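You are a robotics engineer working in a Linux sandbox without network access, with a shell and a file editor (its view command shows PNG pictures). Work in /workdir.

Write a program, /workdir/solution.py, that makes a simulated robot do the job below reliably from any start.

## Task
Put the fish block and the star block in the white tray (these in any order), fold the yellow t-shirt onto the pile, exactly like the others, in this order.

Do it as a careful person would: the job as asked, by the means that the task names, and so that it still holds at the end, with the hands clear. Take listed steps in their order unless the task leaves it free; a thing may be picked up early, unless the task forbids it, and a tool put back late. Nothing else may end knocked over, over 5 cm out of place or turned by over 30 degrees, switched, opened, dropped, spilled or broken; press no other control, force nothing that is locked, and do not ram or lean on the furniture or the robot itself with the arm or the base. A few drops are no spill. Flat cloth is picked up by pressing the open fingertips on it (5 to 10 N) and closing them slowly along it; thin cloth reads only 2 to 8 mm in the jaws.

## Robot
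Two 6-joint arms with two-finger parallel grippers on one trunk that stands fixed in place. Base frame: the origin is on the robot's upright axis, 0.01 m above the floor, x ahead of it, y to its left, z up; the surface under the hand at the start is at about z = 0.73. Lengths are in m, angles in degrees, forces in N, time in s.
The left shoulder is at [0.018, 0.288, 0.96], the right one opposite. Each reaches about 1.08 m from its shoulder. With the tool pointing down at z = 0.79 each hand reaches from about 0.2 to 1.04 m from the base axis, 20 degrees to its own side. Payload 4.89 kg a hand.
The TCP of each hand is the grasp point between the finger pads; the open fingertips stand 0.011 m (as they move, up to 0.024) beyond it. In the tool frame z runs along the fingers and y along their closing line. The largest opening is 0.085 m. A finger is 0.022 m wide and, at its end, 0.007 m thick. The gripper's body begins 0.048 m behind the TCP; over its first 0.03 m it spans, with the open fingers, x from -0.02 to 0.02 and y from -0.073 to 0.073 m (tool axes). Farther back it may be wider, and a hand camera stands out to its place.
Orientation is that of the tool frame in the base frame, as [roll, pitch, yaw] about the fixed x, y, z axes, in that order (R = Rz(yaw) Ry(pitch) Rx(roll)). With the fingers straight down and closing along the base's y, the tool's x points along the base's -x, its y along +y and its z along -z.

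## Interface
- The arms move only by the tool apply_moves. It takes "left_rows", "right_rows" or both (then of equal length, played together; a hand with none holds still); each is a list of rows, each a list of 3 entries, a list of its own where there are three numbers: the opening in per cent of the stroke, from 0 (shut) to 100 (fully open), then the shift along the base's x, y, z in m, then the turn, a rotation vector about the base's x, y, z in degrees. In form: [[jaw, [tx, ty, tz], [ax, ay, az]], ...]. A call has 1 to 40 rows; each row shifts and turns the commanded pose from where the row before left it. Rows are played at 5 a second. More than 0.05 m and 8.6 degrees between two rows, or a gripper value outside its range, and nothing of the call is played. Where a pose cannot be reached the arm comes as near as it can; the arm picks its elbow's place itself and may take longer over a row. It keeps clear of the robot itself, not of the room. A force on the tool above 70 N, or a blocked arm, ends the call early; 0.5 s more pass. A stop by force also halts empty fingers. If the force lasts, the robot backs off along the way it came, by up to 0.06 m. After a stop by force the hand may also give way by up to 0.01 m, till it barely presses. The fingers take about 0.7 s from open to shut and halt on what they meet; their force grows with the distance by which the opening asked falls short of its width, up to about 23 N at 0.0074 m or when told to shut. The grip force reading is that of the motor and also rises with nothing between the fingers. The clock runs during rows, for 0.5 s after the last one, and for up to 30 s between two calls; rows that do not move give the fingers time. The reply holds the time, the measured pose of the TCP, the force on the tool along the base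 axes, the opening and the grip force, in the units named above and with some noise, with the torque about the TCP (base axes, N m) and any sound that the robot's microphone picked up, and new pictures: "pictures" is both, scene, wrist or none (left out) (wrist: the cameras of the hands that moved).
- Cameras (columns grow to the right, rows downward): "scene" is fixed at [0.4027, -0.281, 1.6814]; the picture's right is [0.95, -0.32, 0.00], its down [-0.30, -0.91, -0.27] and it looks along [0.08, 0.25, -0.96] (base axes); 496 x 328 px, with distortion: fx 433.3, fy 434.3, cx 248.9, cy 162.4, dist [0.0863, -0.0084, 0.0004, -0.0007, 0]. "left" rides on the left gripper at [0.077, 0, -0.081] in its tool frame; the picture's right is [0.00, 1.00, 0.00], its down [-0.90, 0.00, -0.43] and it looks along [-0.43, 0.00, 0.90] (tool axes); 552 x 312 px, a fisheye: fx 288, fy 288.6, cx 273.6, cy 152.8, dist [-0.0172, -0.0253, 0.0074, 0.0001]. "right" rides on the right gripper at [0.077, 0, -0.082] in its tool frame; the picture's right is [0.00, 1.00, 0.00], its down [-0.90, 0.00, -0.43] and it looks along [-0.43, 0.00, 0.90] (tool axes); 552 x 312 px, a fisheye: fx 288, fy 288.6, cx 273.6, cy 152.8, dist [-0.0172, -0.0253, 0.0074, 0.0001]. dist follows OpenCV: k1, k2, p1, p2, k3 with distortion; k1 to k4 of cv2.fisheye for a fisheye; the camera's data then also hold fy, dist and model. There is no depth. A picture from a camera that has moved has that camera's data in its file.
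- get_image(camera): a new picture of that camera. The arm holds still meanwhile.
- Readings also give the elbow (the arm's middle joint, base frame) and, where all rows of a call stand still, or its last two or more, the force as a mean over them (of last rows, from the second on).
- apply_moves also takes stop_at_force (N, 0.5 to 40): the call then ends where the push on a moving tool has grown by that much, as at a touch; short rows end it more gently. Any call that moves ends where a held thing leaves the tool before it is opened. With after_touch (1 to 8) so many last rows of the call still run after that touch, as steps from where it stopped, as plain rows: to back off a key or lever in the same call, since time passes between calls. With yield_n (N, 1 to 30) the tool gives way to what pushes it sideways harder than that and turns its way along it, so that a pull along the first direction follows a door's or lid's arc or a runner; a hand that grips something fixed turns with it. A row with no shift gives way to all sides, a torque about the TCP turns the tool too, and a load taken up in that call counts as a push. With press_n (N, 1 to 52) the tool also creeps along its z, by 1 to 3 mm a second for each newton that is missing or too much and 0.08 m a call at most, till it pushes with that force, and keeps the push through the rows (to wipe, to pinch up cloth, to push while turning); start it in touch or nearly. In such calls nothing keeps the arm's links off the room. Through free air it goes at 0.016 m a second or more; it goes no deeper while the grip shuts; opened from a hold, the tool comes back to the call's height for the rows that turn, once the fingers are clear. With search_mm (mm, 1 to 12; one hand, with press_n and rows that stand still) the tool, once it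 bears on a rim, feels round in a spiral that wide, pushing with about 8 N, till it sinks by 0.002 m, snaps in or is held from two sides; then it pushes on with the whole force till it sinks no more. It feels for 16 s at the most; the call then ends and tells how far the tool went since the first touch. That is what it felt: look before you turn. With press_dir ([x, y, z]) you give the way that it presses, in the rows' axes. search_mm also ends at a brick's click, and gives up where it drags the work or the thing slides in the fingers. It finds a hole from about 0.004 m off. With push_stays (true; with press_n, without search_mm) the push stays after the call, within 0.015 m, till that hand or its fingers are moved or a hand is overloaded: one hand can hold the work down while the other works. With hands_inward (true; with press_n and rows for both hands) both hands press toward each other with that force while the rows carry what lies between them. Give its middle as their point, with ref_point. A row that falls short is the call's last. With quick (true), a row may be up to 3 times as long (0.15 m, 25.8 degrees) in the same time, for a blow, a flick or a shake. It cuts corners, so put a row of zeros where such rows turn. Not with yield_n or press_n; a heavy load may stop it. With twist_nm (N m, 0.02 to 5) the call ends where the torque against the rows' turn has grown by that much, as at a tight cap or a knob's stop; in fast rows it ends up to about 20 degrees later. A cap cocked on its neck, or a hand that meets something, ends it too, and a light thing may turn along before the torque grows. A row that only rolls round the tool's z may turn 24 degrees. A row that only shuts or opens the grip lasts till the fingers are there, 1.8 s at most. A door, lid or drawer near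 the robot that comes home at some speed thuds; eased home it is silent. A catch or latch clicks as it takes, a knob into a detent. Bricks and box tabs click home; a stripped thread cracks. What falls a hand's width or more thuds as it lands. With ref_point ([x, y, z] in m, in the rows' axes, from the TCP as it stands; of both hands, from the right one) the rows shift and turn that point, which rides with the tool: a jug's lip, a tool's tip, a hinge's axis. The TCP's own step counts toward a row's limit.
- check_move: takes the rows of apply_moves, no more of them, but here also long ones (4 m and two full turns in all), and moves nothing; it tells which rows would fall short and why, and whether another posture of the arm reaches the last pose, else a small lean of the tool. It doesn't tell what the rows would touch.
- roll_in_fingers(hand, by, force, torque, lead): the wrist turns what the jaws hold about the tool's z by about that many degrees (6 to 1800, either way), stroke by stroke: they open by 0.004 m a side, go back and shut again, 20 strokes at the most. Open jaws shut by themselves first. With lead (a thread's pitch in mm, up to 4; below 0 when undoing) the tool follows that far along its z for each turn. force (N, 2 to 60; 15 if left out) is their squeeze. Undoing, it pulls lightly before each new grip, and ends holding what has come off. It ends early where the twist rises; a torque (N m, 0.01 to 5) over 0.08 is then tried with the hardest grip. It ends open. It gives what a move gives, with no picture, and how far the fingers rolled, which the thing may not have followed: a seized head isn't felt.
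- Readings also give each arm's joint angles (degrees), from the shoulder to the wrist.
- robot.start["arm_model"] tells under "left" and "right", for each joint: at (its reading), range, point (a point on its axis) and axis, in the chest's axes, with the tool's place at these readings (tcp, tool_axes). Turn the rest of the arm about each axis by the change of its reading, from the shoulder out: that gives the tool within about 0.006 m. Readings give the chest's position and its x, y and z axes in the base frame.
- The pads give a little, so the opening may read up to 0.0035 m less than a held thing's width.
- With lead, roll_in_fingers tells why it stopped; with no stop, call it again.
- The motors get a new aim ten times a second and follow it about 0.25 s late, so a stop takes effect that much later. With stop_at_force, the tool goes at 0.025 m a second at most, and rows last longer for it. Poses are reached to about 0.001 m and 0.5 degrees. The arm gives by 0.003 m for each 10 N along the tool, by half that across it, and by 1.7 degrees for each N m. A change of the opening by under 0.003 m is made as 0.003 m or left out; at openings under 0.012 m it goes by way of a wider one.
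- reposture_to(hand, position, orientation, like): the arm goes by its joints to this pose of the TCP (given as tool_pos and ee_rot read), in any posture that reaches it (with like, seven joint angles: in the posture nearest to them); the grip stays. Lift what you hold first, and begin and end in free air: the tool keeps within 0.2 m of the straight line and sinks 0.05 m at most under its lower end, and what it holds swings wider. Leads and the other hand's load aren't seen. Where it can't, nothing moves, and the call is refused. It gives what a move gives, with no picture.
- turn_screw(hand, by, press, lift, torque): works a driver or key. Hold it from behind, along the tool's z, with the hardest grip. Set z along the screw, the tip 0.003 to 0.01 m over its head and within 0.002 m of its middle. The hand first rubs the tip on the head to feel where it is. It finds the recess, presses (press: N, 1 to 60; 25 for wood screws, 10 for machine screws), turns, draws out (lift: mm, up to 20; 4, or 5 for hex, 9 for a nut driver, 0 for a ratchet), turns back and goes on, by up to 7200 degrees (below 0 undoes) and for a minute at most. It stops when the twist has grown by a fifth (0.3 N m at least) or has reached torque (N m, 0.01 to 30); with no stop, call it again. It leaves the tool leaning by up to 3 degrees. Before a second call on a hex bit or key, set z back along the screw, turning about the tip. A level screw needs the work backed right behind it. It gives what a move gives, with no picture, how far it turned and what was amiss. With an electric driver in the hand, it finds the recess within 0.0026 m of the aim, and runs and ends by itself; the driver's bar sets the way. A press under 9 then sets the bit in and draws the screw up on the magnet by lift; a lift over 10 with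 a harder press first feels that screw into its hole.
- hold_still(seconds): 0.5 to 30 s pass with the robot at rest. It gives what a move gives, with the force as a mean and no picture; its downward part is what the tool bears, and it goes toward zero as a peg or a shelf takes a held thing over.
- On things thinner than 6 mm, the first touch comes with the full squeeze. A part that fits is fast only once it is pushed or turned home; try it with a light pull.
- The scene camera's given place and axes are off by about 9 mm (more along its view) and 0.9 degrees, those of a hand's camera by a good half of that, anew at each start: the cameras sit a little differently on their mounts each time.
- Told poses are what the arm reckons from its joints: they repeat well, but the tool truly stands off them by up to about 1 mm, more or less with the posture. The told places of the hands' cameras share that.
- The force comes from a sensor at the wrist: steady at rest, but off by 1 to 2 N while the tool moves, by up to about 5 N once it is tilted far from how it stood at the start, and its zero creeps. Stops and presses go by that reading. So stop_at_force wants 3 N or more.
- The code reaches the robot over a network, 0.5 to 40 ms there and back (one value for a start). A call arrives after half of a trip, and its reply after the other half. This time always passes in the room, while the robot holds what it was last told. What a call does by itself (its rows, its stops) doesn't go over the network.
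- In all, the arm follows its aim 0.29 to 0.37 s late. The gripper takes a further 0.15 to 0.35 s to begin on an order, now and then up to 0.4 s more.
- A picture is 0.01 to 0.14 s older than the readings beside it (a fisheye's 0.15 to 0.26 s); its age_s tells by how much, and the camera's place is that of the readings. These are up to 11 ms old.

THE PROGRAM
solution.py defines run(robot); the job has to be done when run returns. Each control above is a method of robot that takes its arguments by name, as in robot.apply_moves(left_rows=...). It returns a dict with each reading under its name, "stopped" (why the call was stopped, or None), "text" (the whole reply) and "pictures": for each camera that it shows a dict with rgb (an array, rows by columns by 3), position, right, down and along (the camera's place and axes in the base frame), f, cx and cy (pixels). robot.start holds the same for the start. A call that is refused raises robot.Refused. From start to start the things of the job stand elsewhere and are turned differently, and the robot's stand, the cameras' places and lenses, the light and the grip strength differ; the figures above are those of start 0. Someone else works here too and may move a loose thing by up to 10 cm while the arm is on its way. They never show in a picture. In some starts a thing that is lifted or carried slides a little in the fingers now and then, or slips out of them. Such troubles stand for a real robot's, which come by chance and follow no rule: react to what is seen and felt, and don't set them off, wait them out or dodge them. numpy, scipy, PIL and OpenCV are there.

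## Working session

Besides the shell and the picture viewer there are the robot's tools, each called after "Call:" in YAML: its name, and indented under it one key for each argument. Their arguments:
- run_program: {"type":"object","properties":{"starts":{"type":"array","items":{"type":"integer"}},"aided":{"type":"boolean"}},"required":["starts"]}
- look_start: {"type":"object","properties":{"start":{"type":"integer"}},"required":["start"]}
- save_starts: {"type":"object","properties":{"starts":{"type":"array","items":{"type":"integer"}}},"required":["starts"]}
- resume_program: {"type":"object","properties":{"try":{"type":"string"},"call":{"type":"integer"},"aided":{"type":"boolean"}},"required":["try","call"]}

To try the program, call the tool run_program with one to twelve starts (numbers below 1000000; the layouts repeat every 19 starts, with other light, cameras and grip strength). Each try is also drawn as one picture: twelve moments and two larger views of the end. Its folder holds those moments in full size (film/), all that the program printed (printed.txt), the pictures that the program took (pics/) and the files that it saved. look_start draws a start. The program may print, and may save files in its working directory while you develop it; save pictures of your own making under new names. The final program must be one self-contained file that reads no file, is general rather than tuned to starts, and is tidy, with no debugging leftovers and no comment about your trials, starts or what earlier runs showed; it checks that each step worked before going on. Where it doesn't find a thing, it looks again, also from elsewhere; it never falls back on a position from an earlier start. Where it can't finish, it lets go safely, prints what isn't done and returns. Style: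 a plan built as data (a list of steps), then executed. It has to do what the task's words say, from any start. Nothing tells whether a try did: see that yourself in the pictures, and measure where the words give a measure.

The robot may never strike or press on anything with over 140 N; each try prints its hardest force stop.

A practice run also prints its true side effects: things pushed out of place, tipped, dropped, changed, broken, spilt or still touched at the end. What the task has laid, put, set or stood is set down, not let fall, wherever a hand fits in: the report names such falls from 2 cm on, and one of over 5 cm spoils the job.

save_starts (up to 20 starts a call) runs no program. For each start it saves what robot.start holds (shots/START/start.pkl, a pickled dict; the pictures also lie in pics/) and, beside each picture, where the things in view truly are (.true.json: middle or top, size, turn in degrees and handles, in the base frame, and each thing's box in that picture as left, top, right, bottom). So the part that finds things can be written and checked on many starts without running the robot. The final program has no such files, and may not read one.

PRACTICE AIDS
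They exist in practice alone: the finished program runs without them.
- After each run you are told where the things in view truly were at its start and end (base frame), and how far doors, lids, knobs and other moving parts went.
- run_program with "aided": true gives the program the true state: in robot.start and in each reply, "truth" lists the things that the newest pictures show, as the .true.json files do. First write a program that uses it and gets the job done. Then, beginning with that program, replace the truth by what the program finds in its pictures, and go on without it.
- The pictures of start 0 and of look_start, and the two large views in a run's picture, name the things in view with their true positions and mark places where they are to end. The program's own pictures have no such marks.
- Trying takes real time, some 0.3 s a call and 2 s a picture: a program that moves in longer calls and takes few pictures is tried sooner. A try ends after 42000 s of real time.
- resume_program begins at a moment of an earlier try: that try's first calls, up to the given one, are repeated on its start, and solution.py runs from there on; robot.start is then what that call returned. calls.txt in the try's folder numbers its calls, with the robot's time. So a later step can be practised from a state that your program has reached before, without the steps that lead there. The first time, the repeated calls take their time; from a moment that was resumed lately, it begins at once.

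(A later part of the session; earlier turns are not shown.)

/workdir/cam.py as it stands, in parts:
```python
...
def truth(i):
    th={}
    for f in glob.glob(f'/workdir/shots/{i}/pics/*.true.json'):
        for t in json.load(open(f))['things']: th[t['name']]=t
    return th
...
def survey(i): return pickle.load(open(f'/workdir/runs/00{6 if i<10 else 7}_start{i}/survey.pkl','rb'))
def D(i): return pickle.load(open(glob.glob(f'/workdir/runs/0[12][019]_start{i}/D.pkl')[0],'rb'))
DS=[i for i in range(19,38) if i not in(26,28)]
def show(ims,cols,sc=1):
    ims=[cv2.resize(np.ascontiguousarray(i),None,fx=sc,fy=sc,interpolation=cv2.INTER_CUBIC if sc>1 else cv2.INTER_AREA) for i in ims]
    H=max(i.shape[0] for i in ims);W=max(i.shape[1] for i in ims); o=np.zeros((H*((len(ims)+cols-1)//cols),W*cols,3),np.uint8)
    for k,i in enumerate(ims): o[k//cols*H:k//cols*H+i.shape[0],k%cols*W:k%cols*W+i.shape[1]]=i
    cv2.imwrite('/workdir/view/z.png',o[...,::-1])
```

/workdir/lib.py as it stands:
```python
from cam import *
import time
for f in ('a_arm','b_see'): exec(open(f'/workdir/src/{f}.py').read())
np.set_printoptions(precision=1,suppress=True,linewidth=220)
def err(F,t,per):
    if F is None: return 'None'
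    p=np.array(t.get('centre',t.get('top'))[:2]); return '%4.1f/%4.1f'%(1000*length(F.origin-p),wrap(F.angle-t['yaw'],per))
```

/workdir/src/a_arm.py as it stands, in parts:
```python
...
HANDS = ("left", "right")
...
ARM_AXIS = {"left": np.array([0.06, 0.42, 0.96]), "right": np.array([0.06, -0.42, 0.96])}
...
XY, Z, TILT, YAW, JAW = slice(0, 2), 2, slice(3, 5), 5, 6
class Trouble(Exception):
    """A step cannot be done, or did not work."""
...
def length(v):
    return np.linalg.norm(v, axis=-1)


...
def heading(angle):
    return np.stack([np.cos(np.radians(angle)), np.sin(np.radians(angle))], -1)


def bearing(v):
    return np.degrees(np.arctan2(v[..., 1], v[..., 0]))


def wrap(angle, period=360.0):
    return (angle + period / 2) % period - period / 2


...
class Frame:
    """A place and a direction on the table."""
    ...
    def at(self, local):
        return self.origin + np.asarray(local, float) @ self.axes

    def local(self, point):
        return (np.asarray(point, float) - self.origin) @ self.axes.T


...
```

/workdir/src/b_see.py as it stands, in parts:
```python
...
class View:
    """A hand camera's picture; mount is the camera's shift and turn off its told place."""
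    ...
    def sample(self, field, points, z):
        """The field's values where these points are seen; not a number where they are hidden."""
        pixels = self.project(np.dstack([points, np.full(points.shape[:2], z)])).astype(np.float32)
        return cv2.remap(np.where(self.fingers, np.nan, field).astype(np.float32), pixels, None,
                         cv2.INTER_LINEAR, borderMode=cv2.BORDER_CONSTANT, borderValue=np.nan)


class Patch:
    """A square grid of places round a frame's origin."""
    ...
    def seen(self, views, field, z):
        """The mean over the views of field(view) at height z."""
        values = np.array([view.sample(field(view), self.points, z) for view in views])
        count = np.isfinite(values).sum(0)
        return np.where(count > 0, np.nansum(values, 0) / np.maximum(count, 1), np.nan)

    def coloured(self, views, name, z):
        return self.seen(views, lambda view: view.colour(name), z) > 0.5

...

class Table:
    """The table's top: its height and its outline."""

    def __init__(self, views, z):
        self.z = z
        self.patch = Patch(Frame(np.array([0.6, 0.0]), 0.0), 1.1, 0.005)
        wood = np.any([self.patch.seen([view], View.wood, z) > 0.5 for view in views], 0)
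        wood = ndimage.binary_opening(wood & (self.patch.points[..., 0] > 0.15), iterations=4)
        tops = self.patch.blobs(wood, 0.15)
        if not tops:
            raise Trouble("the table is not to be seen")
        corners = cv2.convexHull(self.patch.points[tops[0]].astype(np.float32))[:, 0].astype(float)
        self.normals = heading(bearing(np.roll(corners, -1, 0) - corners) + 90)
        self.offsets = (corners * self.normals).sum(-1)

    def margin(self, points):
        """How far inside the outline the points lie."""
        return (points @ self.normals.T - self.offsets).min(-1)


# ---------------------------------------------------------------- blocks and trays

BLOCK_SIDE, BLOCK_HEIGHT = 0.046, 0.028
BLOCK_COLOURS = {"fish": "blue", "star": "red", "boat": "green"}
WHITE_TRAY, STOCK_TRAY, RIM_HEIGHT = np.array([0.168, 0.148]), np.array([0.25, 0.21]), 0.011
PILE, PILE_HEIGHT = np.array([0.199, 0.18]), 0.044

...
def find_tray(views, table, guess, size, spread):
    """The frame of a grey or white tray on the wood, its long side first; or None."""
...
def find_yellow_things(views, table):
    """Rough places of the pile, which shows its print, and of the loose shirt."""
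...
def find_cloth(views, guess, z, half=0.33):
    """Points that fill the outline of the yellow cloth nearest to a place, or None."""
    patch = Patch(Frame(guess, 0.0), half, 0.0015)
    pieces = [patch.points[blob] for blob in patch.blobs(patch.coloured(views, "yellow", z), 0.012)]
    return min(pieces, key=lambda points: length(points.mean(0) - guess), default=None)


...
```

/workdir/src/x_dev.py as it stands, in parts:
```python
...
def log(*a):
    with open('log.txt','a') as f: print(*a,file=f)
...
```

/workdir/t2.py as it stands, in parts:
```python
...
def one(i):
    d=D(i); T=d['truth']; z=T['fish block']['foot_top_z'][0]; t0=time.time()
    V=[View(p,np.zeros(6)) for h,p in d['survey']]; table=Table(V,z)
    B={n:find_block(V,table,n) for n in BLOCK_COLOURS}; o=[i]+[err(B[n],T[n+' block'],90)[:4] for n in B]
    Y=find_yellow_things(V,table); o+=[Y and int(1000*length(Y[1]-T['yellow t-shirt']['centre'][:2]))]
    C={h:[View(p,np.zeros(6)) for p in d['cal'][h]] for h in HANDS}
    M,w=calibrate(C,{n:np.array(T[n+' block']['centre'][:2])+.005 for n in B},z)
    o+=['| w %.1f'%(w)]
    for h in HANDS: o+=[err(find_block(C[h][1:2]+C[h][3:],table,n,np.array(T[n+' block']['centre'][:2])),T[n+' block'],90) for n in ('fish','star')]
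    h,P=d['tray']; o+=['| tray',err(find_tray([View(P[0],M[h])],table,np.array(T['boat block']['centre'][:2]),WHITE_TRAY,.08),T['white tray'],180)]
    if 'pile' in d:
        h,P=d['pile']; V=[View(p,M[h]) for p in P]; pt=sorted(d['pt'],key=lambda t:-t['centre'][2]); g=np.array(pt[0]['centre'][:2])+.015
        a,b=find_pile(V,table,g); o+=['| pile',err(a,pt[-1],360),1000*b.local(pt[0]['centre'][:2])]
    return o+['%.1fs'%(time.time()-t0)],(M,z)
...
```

View /workdir/view/z.png

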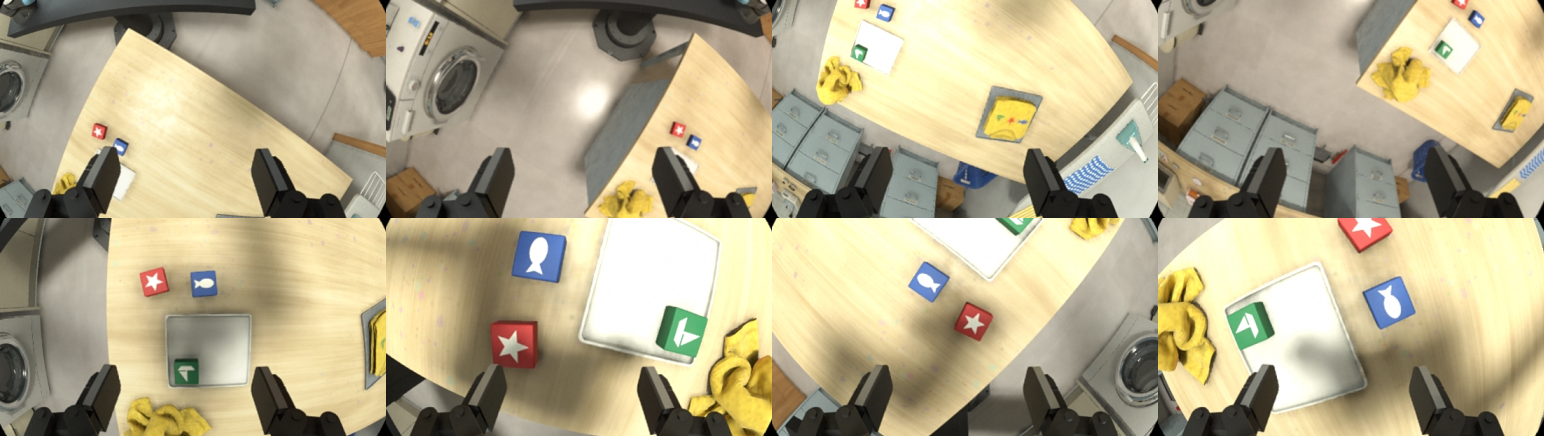

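```bash
cd /workdir; cat > t3.py <<'E'
from lib import *
ims=[]
for i in DS:
    d=D(i); T=d['truth']; z=T['fish block']['foot_top_z'][0]
    V=[View(p,np.zeros(6)) for h,p in d['survey']]; table=Table(V,z); p=table.patch
    im=np.nan_to_num(np.dstack([p.seen(V,lambda v:v.picture['rgb'][...,k],z) for k in range(3)])).astype('u1')
    im[abs(table.margin(p.points))<.004]=(255,0,255)
    im=np.ascontiguousarray(im[::-1,::-1][:320]); cv2.putText(im,str(i),(5,25),0,.9,(255,0,0),2); ims.append(im)
show(ims,6,.58)
E
python t3.py
```

```text
(no output)
```

View /workdir/view/z.png

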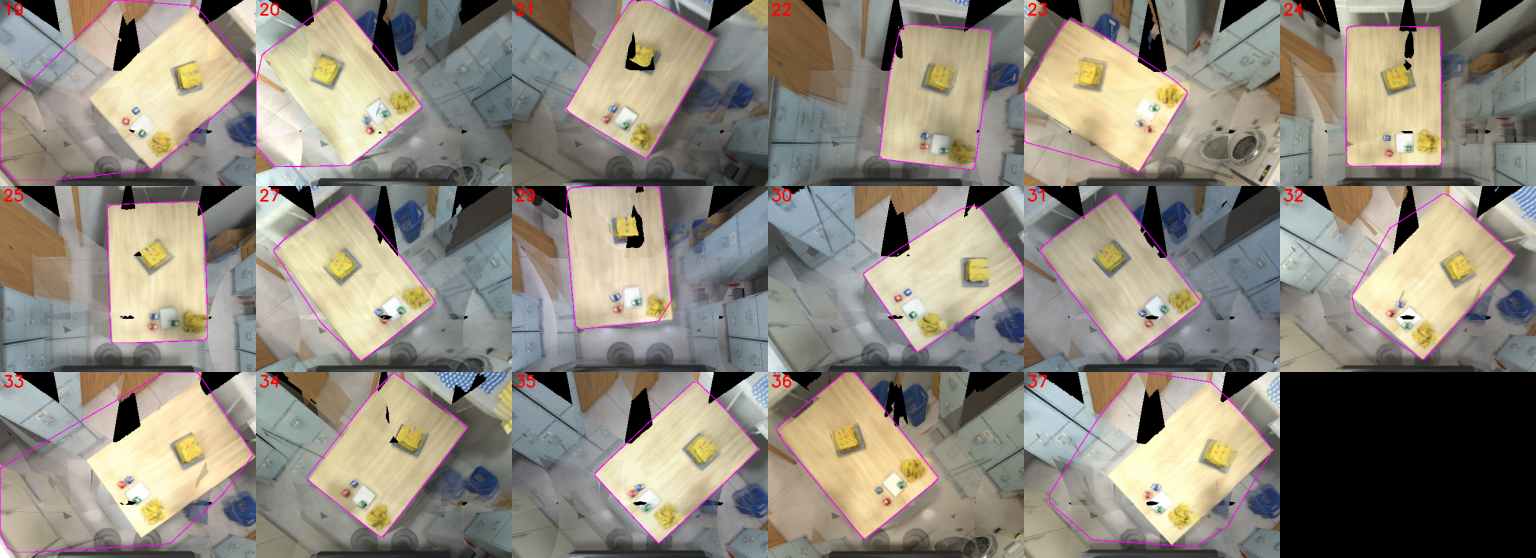

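```bash
cd /workdir; python - <<'E'
s=open('src/b_see.py').read()
a=s.index('class Table'); b=s.index('    def margin')
s=s[:a]+'''class Table:
    """The table's top: its height, and the rectangle at whose edges bright wood ends."""

    def __init__(self, views, z):
        self.z = z
        self.patch = Patch(Frame(np.array([0.7, 0.0]), 0.0), 1.25, 0.005)
        places, falls = [], []
        for view in views:
            shade = view.sample(np.log(view.brightness) + 2 * np.clip(view.warmth, 0, 0.25), self.patch.points, z)
            wood = ndimage.binary_opening(view.sample(view.wood(), self.patch.points, z) > 0.5, iterations=3)
            fall = -np.nan_to_num(np.stack(np.gradient(shade), -1))
            edge = (length(fall) > 0.04) & ndimage.binary_dilation(wood, iterations=4)
            places.append(self.patch.points[edge])
            falls.append(fall[edge])
        places, falls = np.concatenate(places), np.concatenate(falls)
        ticks = np.arange(-2.5, 2.5, 0.004)
        votes = []
        for angle in range(360):
            facing = abs(wrap(bearing(falls) - angle)) < 12
            votes.append(np.histogram(places[facing] @ heading(angle), ticks,
                                      weights=np.minimum(length(falls[facing]), 0.15))[0])
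        votes = ndimage.gaussian_filter1d(votes, 2.5, axis=1)
        sides = votes.max(1).reshape(4, 90).sum(0).argmax() + np.arange(0, 360, 90)
        self.normals, self.offsets = -heading(sides), -ticks[votes[sides].argmax(1)]

'''+s[b:]
open('src/b_see.py','w').write(s)
E
sed -i 's/\[:320\]/[:380]/; s/show(ims,6,.58)/show(ims,6,.5)/; s/ims.append(im)$/ims.append(im); print(i,-1000*(table.offsets[:2]+table.offsets[2:]),end=" ")/' t3.py; time python t3.py
```

```text
19 [ 812. 1176.] 20 [1192.  812.] 21 [ 816. 1196.] 22 [ 816. 1180.] 23 [1204.  816.] 24 [1200.  812.] 25 [1192.  816.] 27 [620. 816.] 29 [1204.  824.] 30 [ 800. 1160.] 31 [1212.  816.] 32 [ 820. 1196.] 33 [ 820. 1204.] 34 [ 804. 1188.] 35 [ 812. 1196.] 36 [1220.  824.] 37 [ 816. 1208.] 
real	0m11.969s
user	0m11.607s
sys	0m0.818s
```

View /workdir/view/z.png

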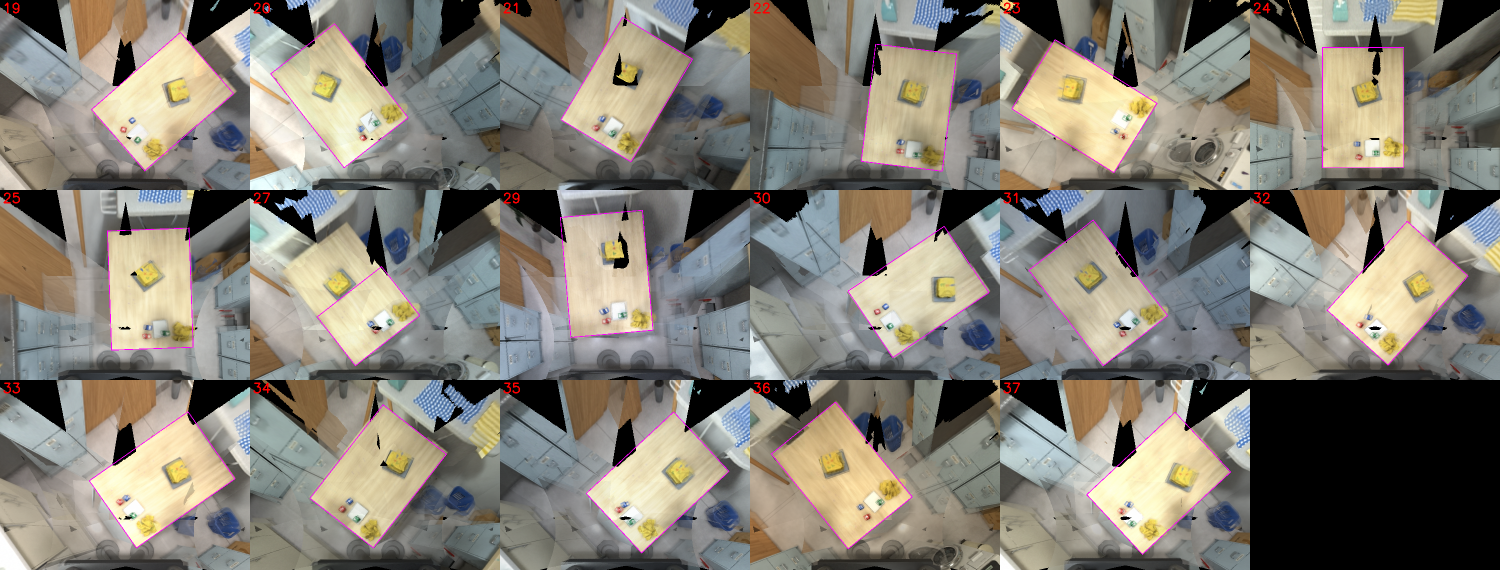

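```bash
cd /workdir; python - <<'E'
s=open('src/b_see.py').read()
s=s.replace('''        places, falls = [], []
        for view in views:
            shade''','''        places, falls, backing = [], [], 0
        for view in views:
            shade''')
s=s.replace('''            falls.append(fall[edge])
        places, falls = np.concatenate(places), np.concatenate(falls)
''','''            falls.append(fall[edge])
            backing += np.where(wood, 1, -2) * np.isfinite(shade)
        places, falls, top = np.concatenate(places), np.concatenate(falls), self.patch.points[backing >= 2][::20]
        if len(top) < 100:
            raise Trouble("the table is not to be seen")
''')
s=s.replace('''            facing = abs(wrap(bearing(falls) - angle)) < 12
            votes.append(np.histogram(places[facing] @ heading(angle), ticks,
                                      weights=np.minimum(length(falls[facing]), 0.15))[0])
''','''            offsets = places @ heading(angle)
            fits = (abs(wrap(bearing(falls) - angle)) < 12) & (offsets > np.percentile(top @ heading(angle), 75))
            votes.append(np.histogram(offsets[fits], ticks, weights=np.minimum(length(falls[fits]), 0.15))[0])
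''')
open('src/b_see.py','w').write(s)
E
python t3.py; echo
cat > worlds.py <<'E'
from lib import *
import os
L={}
def fr(t,off=0): return Frame(np.array(t.get('centre',t.get('top'))[:2]),t['yaw']+off)
for l in range(19):
    if l+19 in DS: d=D(l+19); T=d['truth']; P=[p for h,p in d['survey']]
    else: p,T=survey(l); d={}; P=list(p.values()); T=T if isinstance(T,dict) else {t['name']:t for t in T}
    z=T['fish block']['foot_top_z'][0]; V=[View(p,np.zeros(6)) for p in P]; tb=Table(V,z); W=fr(T['white tray'])
    t=T['yellow t-shirt']; c=np.array(t['centre'][:2]); k=np.argsort(c@tb.normals.T-tb.offsets)[:2]; o=np.linalg.solve(tb.normals[k],tb.offsets[k])
    ang=min(bearing(tb.normals[k]),key=lambda a:abs(wrap(a-W.angle-180))); TF=Frame(o,ang)
    if 'pt' in d: S=fr([t for t in d['pt'] if t['name']=='stock tray'][0],90)
    else:
        for v in V: v.fingers[:]=0
        g=max(find_yellow_things(V,tb),key=lambda p:length(p-c)); S=find_tray(V,tb,g,STOCK_TRAY,.06); S.angle=ang-90+wrap(S.angle-ang+90,180)
    th=dict(table=TF,stock=S,heap=Frame(c,bearing(np.array(t['neck'][:2])-c)),white=W,**{n:fr(T[n+' block']) for n in BLOCK_COLOURS})
    L[l]={n:(W.local(F.origin),F.angle-W.angle) for n,F in th.items()}
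out={}; seen=[]
st={i:fr(truth(i)['white tray']) for i in sorted(map(int,os.listdir('shots')))}; st.update({i:fr(D(i)['truth']['white tray']) for i in DS})
for i,W in st.items():
    if any(j%19==i%19 and length(X.origin-W.origin)<.01 for j,X in seen): continue
    seen.append((i,W)); out[i]=w={n:(W.at(p),wrap(W.angle+a)) for n,(p,a) in L[i%19].items()}
    S=Frame(*w['stock']); TF=Frame(*w['table']); H=Frame(*w['heap']); sp=S.at([[a*.123,b*.075] for a in(1,-1) for b in(1,-1)])
    print(i,'table',(100*TF.origin).round(),round(TF.angle),'stock uv',(100*TF.local(S.origin)).round(),'collar',round(S.angle),'rim reach %.2f'%min(length(sp-ARM_AXIS[h][XY]).min() for h in HANDS),'A l/r',*['%.2f'%length(H.at([.01,.105])-ARM_AXIS[h][XY]) for h in HANDS],'B l/r',*['%.2f'%length(H.at([.035,-.087])-ARM_AXIS[h][XY]) for h in HANDS],'Bx %.2f'%H.at([.035,-.087])[0])
pickle.dump(out,open('worlds.pkl','wb'))
E
python worlds.py
```

```text
19 [ 812. 1176.] 20 [1192.  812.] 21 [ 816. 1196.] 22 [ 816. 1180.] 23 [1204.  816.] 24 [1200.  812.] 25 [1192.  816.] 27 [1192.  816.] 29 [1204.  824.] 30 [ 800. 1160.] 31 [1212.  816.] 32 [ 820. 1196.] 33 [ 820. 1204.] 34 [ 804. 1188.] 35 [ 812. 1196.] 36 [1220.  824.] 37 [ 816. 1208.] Traceback (most recent call last):
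  File "/workdir/worlds.py", line 14, in <module>
    g=max(find_yellow_things(V,tb),key=lambda p:length(p-c)); S=find_tray(V,tb,g,STOCK_TRAY,.06); S.angle=ang-90+wrap(S.angle-ang+90,180)
TypeError: 'NoneType' object is not iterable
```

```bash
cd /workdir; python - <<'E'
s=open('worlds.py').read()
s=s.replace("g=max(find_yellow_things(V,tb),key=lambda p:length(p-c)); S=find_tray(V,tb,g,STOCK_TRAY,.06);","pp=tb.patch; m=np.any([pp.coloured([v],'yellow',z+.04) for v in V],0)&(length(pp.points-TF.at([.75,.38]))<.3); g=pp.points[m].mean(0); tb.offsets-=.5; S=find_tray(V,tb,g,STOCK_TRAY,.06); print(l,TF.local(g),S);")
open('worlds.py','w').write(s)
E
python worlds.py
```

```text
2 [0.7 0.5] Frame(origin=array([ 1.2, -0. ]), angle=np.float64(66.0))
7 [0.8 0.3] Frame(origin=array([ 1. , -0.6]), angle=np.float64(49.5))
9 [0.7 0.4] NoneTraceback (most recent call last):
  File "/workdir/worlds.py", line 14, in <module>
    pp=tb.patch; m=np.any([pp.coloured([v],'yellow',z+.04) for v in V],0)&(length(pp.points-TF.at([.75,.38]))<.3); g=pp.points[m].mean(0); tb.offsets-=.5; S=find_tray(V,tb,g,STOCK_TRAY,.06); print(l,TF.local(g),S); S.angle=ang-90+wrap(S.angle-ang+90,180)
                                                                                                                                                                                                                                           ^^^^^^^
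AttributeError: 'NoneType' object has no attribute 'angle'
```

```bash
cd /workdir; sed -i 's/S=find_tray(V,tb,g,STOCK_TRAY,.06); print(l,TF.local(g),S);/S=find_tray(V,tb,g,STOCK_TRAY,.06) or Frame(g,ang-90+wrap(enclosing_box(pp.points[m])[0].angle-ang,90));/' worlds.py; python worlds.py
```

```text
0 table [ 24. -20.] -49 stock uv [75. 39.] collar -161 rim reach 0.83 A l/r 0.90 0.49 B l/r 0.76 0.34 Bx 0.36
1 table [ 77. -33.] 38 stock uv [74. 46.] collar -24 rim reach 0.88 A l/r 0.96 0.89 B l/r 1.00 0.76 Bx 0.80
2 table [33. -6.] -31 stock uv [72. 47.] collar -114 rim reach 1.06 A l/r 0.72 0.67 B l/r 0.61 0.50 Bx 0.43
3 table [ 46. -95.] -7 stock uv [73. 40.] collar -107 rim reach 1.11 A l/r 1.40 0.76 B l/r 1.38 0.65 Bx 0.52
4 table [ 92. -32.] 58 stock uv [78. 33.] collar -11 rim reach 0.85 A l/r 0.98 0.92 B l/r 1.07 0.84 Bx 0.89
5 table [ 28. -28.] 0 stock uv [74. 37.] collar -71 rim reach 0.88 A l/r 0.76 0.58 B l/r 0.74 0.39 Bx 0.40
6 table [ 38. -68.] 2 stock uv [73. 43.] collar -53 rim reach 0.93 A l/r 1.10 0.58 B l/r 1.12 0.45 Bx 0.46
7 table [ 26. -21.] -48 stock uv [83. 29.] collar -130 rim reach 0.88 A l/r 0.90 0.51 B l/r 0.76 0.35 Bx 0.38
8 table [ 70. -44.] 38 stock uv [72. 43.] collar -48 rim reach 0.81 A l/r 0.96 0.77 B l/r 1.05 0.68 Bx 0.74
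9 table [ 83. -33.] 43 stock uv [71. 38.] collar -23 rim reach 0.88 A l/r 0.98 0.92 B l/r 1.04 0.82 Bx 0.86
10 table [ 86. -49.] 50 stock uv [79. 34.] collar -38 rim reach 0.91 A l/r 1.06 0.85 B l/r 1.15 0.78 Bx 0.84
11 table [ 28. -17.] -56 stock uv [82. 29.] collar -178 rim reach 0.81 A l/r 0.95 0.54 B l/r 0.78 0.39 Bx 0.42
12 table [ 70. -42.] 38 stock uv [75. 37.] collar -48 rim reach 0.87 A l/r 0.92 0.74 B l/r 1.02 0.65 Bx 0.71
13 table [ 20. -13.] -42 stock uv [78. 31.] collar -148 rim reach 0.78 A l/r 0.76 0.51 B l/r 0.63 0.38 Bx 0.33
14 table [ 27. -11.] -55 stock uv [75. 37.] collar -152 rim reach 0.81 A l/r 0.87 0.54 B l/r 0.72 0.40 Bx 0.40
15 table [27.  2.] -38 stock uv [80. 33.] collar -116 rim reach 0.94 A l/r 0.64 0.64 B l/r 0.47 0.55 Bx 0.36
16 table [ 22. -16.] -47 stock uv [80. 33.] collar -137 rim reach 0.82 A l/r 0.86 0.50 B l/r 0.72 0.35 Bx 0.36
17 table [ 78. -37.] 39 stock uv [74. 41.] collar -71 rim reach 0.93 A l/r 0.98 0.92 B l/r 1.02 0.80 Bx 0.84
18 table [ 21. -17.] -47 stock uv [79. 30.] collar -115 rim reach 0.82 A l/r 0.86 0.50 B l/r 0.72 0.34 Bx 0.35
40 table [ 91. -29.] 59 stock uv [72. 47.] collar -24 rim reach 0.68 A l/r 0.94 0.93 B l/r 1.06 0.89 Bx 0.92
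48 table [ 59. -12.] 5 stock uv [79. 34.] collar -83 rim reach 1.20 A l/r 0.83 0.86 B l/r 0.74 0.67 Bx 0.62
64 table [33.  3.] -3 stock uv [83. 29.] collar -86 rim reach 1.04 A l/r 0.63 0.82 B l/r 0.53 0.64 Bx 0.46
72 table [ 28. -23.] 7 stock uv [80. 33.] collar -71 rim reach 0.88 A l/r 0.64 0.56 B l/r 0.63 0.37 Bx 0.32
22 table [ 24. -67.] -7 stock uv [73. 40.] collar -107 rim reach 0.85 A l/r 1.05 0.44 B l/r 1.05 0.31 Bx 0.30
29 table [ 55. -28.] 5 stock uv [79. 34.] collar -83 rim reach 1.18 A l/r 0.88 0.76 B l/r 0.82 0.56 Bx 0.58
```

```bash
cd /workdir
cat > t3.py <<'E'
from lib import *
ims=[]
for r,n in [(24,'s1'),(24,'s2'),(24,'s3'),(24,'s4'),(24,'s5'),(5,'s1'),(5,'s2'),(43,'s2'),(62,'s2'),(100,'s2')]:
    pic,T=pickle.load(open(f'runs/014_start{r}/{n}.pkl','rb')); v=View(pic,np.zeros(6)); v.fingers[:]=0; z=T['fish block']['foot_top_z'][0]
    p=Patch(Frame(np.array([.59,0]),0),.24,.0016)
    im=np.nan_to_num(np.dstack([v.sample(pic['rgb'][...,k],p.points,z) for k in range(3)])).astype('u1')
    g=(abs(wrap(p.local+[.18,0],.05))<.0009).all(-1); im[ndimage.binary_dilation(g)]=(0,0,255); ims.append(im)
show(ims,5)
E
python t3.py
```

```text
(no output)
```

View /workdir/view/z.png

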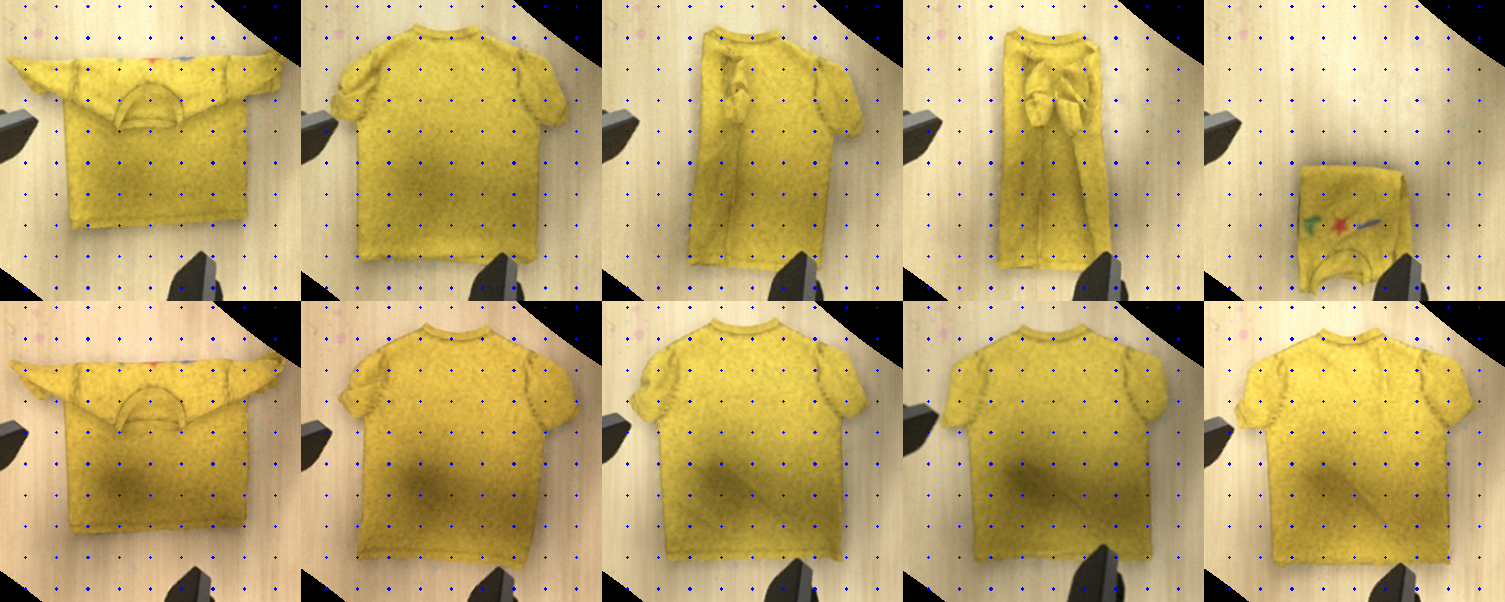

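```bash
cd /workdir; grep -B2 -A1 -i "left the\|no longer\|held" runs/01[0-8]_*/log.txt | cut -c1-260 | head -60
```

```text
runs/010_start157/log.txt-t=4.0 (sim 4.0 real 3) l [0.5114, 0.1815, 0.7578] err 1 F [-0.2, -0.3, -0.4] w 0.0461
runs/010_start157/log.txt-t=8.0 (sim 4.0 real 4) l [0.5122, 0.036, 0.8851] err 1 F [-0.3, 0.1, -0.2] w 0.0596
runs/010_start157/log.txt:STOP stopped in row 12 (left hand): the held thing left the tool; the commanded pose is now the measured one
runs/010_start157/log.txt-t=13.0 (sim 5.0 real 5) l [0.3823, 0.1638, 0.7586] err 1 F [0.0, -0.1, 0.0] w 0.0328
--
runs/012_start119/log.txt-t=81.1 (sim 3.4 real 34) l [0.4642, 0.4942, 0.765] err 1 F [-0.5, 0.8, 6.1] w 0.0037
runs/012_start119/log.txt-t=85.7 (sim 4.6 real 68) l [0.4704, 0.3321, 0.771] err 2 F [-0.2, -0.2, 13.8] w 0.0313
runs/012_start119/log.txt:STOP stopped in row 4 (left hand): the held thing left the tool; the commanded pose is now the measured one
runs/012_start119/log.txt-t=87.1 (sim 1.4 real 13) l [0.4665, 0.4051, 0.8356] err 179 F [0.0, -1.4, -0.5] w 0.0296
--
runs/012_start5/log.txt-t=59.4 (sim 2.2 real 3) r [0.4783, 0.1513, 0.757] err 3 F [-1.1, 0.8, 1.8] w 0.038
runs/012_start5/log.txt-t=62.1 (sim 2.7 real 5) r [0.4782, 0.1516, 0.7578] err 2 F [-4.0, -1.7, 7.6] w 0.0
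runs/012_start5/log.txt:STOP stopped in row 3 (right hand): the held thing left the tool; the commanded pose is now the measured one
runs/012_start5/log.txt-t=63.3 (sim 1.2 real 2) r [0.4758, 0.1829, 0.8099] err 152 F [-0.6, 0.1, -0.5] w 0.0
--
runs/014_start62/log.txt-#22 t=72.2 real 74 l [ 0.505 -0.179  0.763] F [-5.5, -2.8, 8.1] w 0.0007 r [ 0.765 -0.139  0.762] F [-3.5, -0.9, 11.6] w 0.0024
runs/014_start62/log.txt-#23 t=74.0 real 19 l [ 0.506 -0.116  0.83 ] F [-1.8, -1.1, 0.5] w 0.0 r [ 0.762 -0.097  0.802] F [-0.2, -0.5, -0.9] w 0.0024
runs/014_start62/log.txt:ODD ['stopped in row 5 (left hand): the held thing left the tool; the commanded pose is now the measured one']
runs/014_start62/log.txt-#24 t=76.3 real 13 l [ 0.506 -0.098  0.879] F [-2.1, -1.2, -0.1] w 0.0299 r [ 0.761 -0.08   0.851] F [-0.9, 0.0, -2.0] w 0.0292
--
runs/014_start81/log.txt-ODD ['stops so far: 2, the hardest at 80 N']
runs/014_start81/log.txt-#38 t=106.2 real 42 l [0.75  0.067 0.834] F [-0.1, 0.1, -0.1] w 0.0199 r [ 0.751 -0.077  0.835] F [-0.9, -0.9, -0.6] w 0.03
runs/014_start81/log.txt:ODD ['stops so far: 2, the hardest at 80 N', 'stopped in row 5 (left hand): the held thing left the tool; the commanded pose is now the measured one']
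runs/014_start81/log.txt-#39 t=108.1 real 15 l [0.587 0.002 1.096] F [0.2, 0.1, 0.1] w 0.0851 r [ 0.5   -0.42   0.921] F [-0.2, 0.4, -0.1] w 0.03
```

```bash
cd /workdir; cat > t3.py <<'E'
from lib import *
cal=pickle.load(open('cal.pkl','rb')); R=[];C=[]
for i in DS:
    d=D(i); M,z=cal[i]; h,P=d['heap']; t=d['truth']['yellow t-shirt']; c=np.array(t['centre'][:2]); F=Frame(c,bearing(np.array(t['neck'][:2])-c))
    p=F.local(find_cloth([View(P[0],M[h])],c,z+.01,.2)); C.append(p.mean(0)); p-=p.mean(0)
    R.append(np.sqrt(np.bincount(np.round(bearing(p)/10).astype(int)%36)*.0015**2*36/np.pi))
print(1000*np.mean(C,0),1000*np.std(C,0)); print((1000*np.mean(R,0)).round().astype(int).tolist()); print(1000*np.std(R,0))
E
python t3.py
```

```text
[-2.5  4.8] [1.  1.4]
[101, 86, 77, 70, 68, 70, 73, 85, 106, 107, 103, 103, 99, 81, 80, 81, 76, 73, 85, 100, 102, 97, 91, 78, 71, 76, 86, 84, 98, 106, 99, 90, 76, 87, 96, 104]
[1.8 1.8 1.9 2.  1.3 1.3 1.4 2.  1.6 1.3 1.2 1.5 1.3 1.1 0.9 0.8 1.  1.7 4.1 1.9 1.5 1.3 1.3 1.2 1.2 1.3 7.2 5.1 1.9 0.9 1.2 1.3 1.  1.2 1.3 0.8]
```

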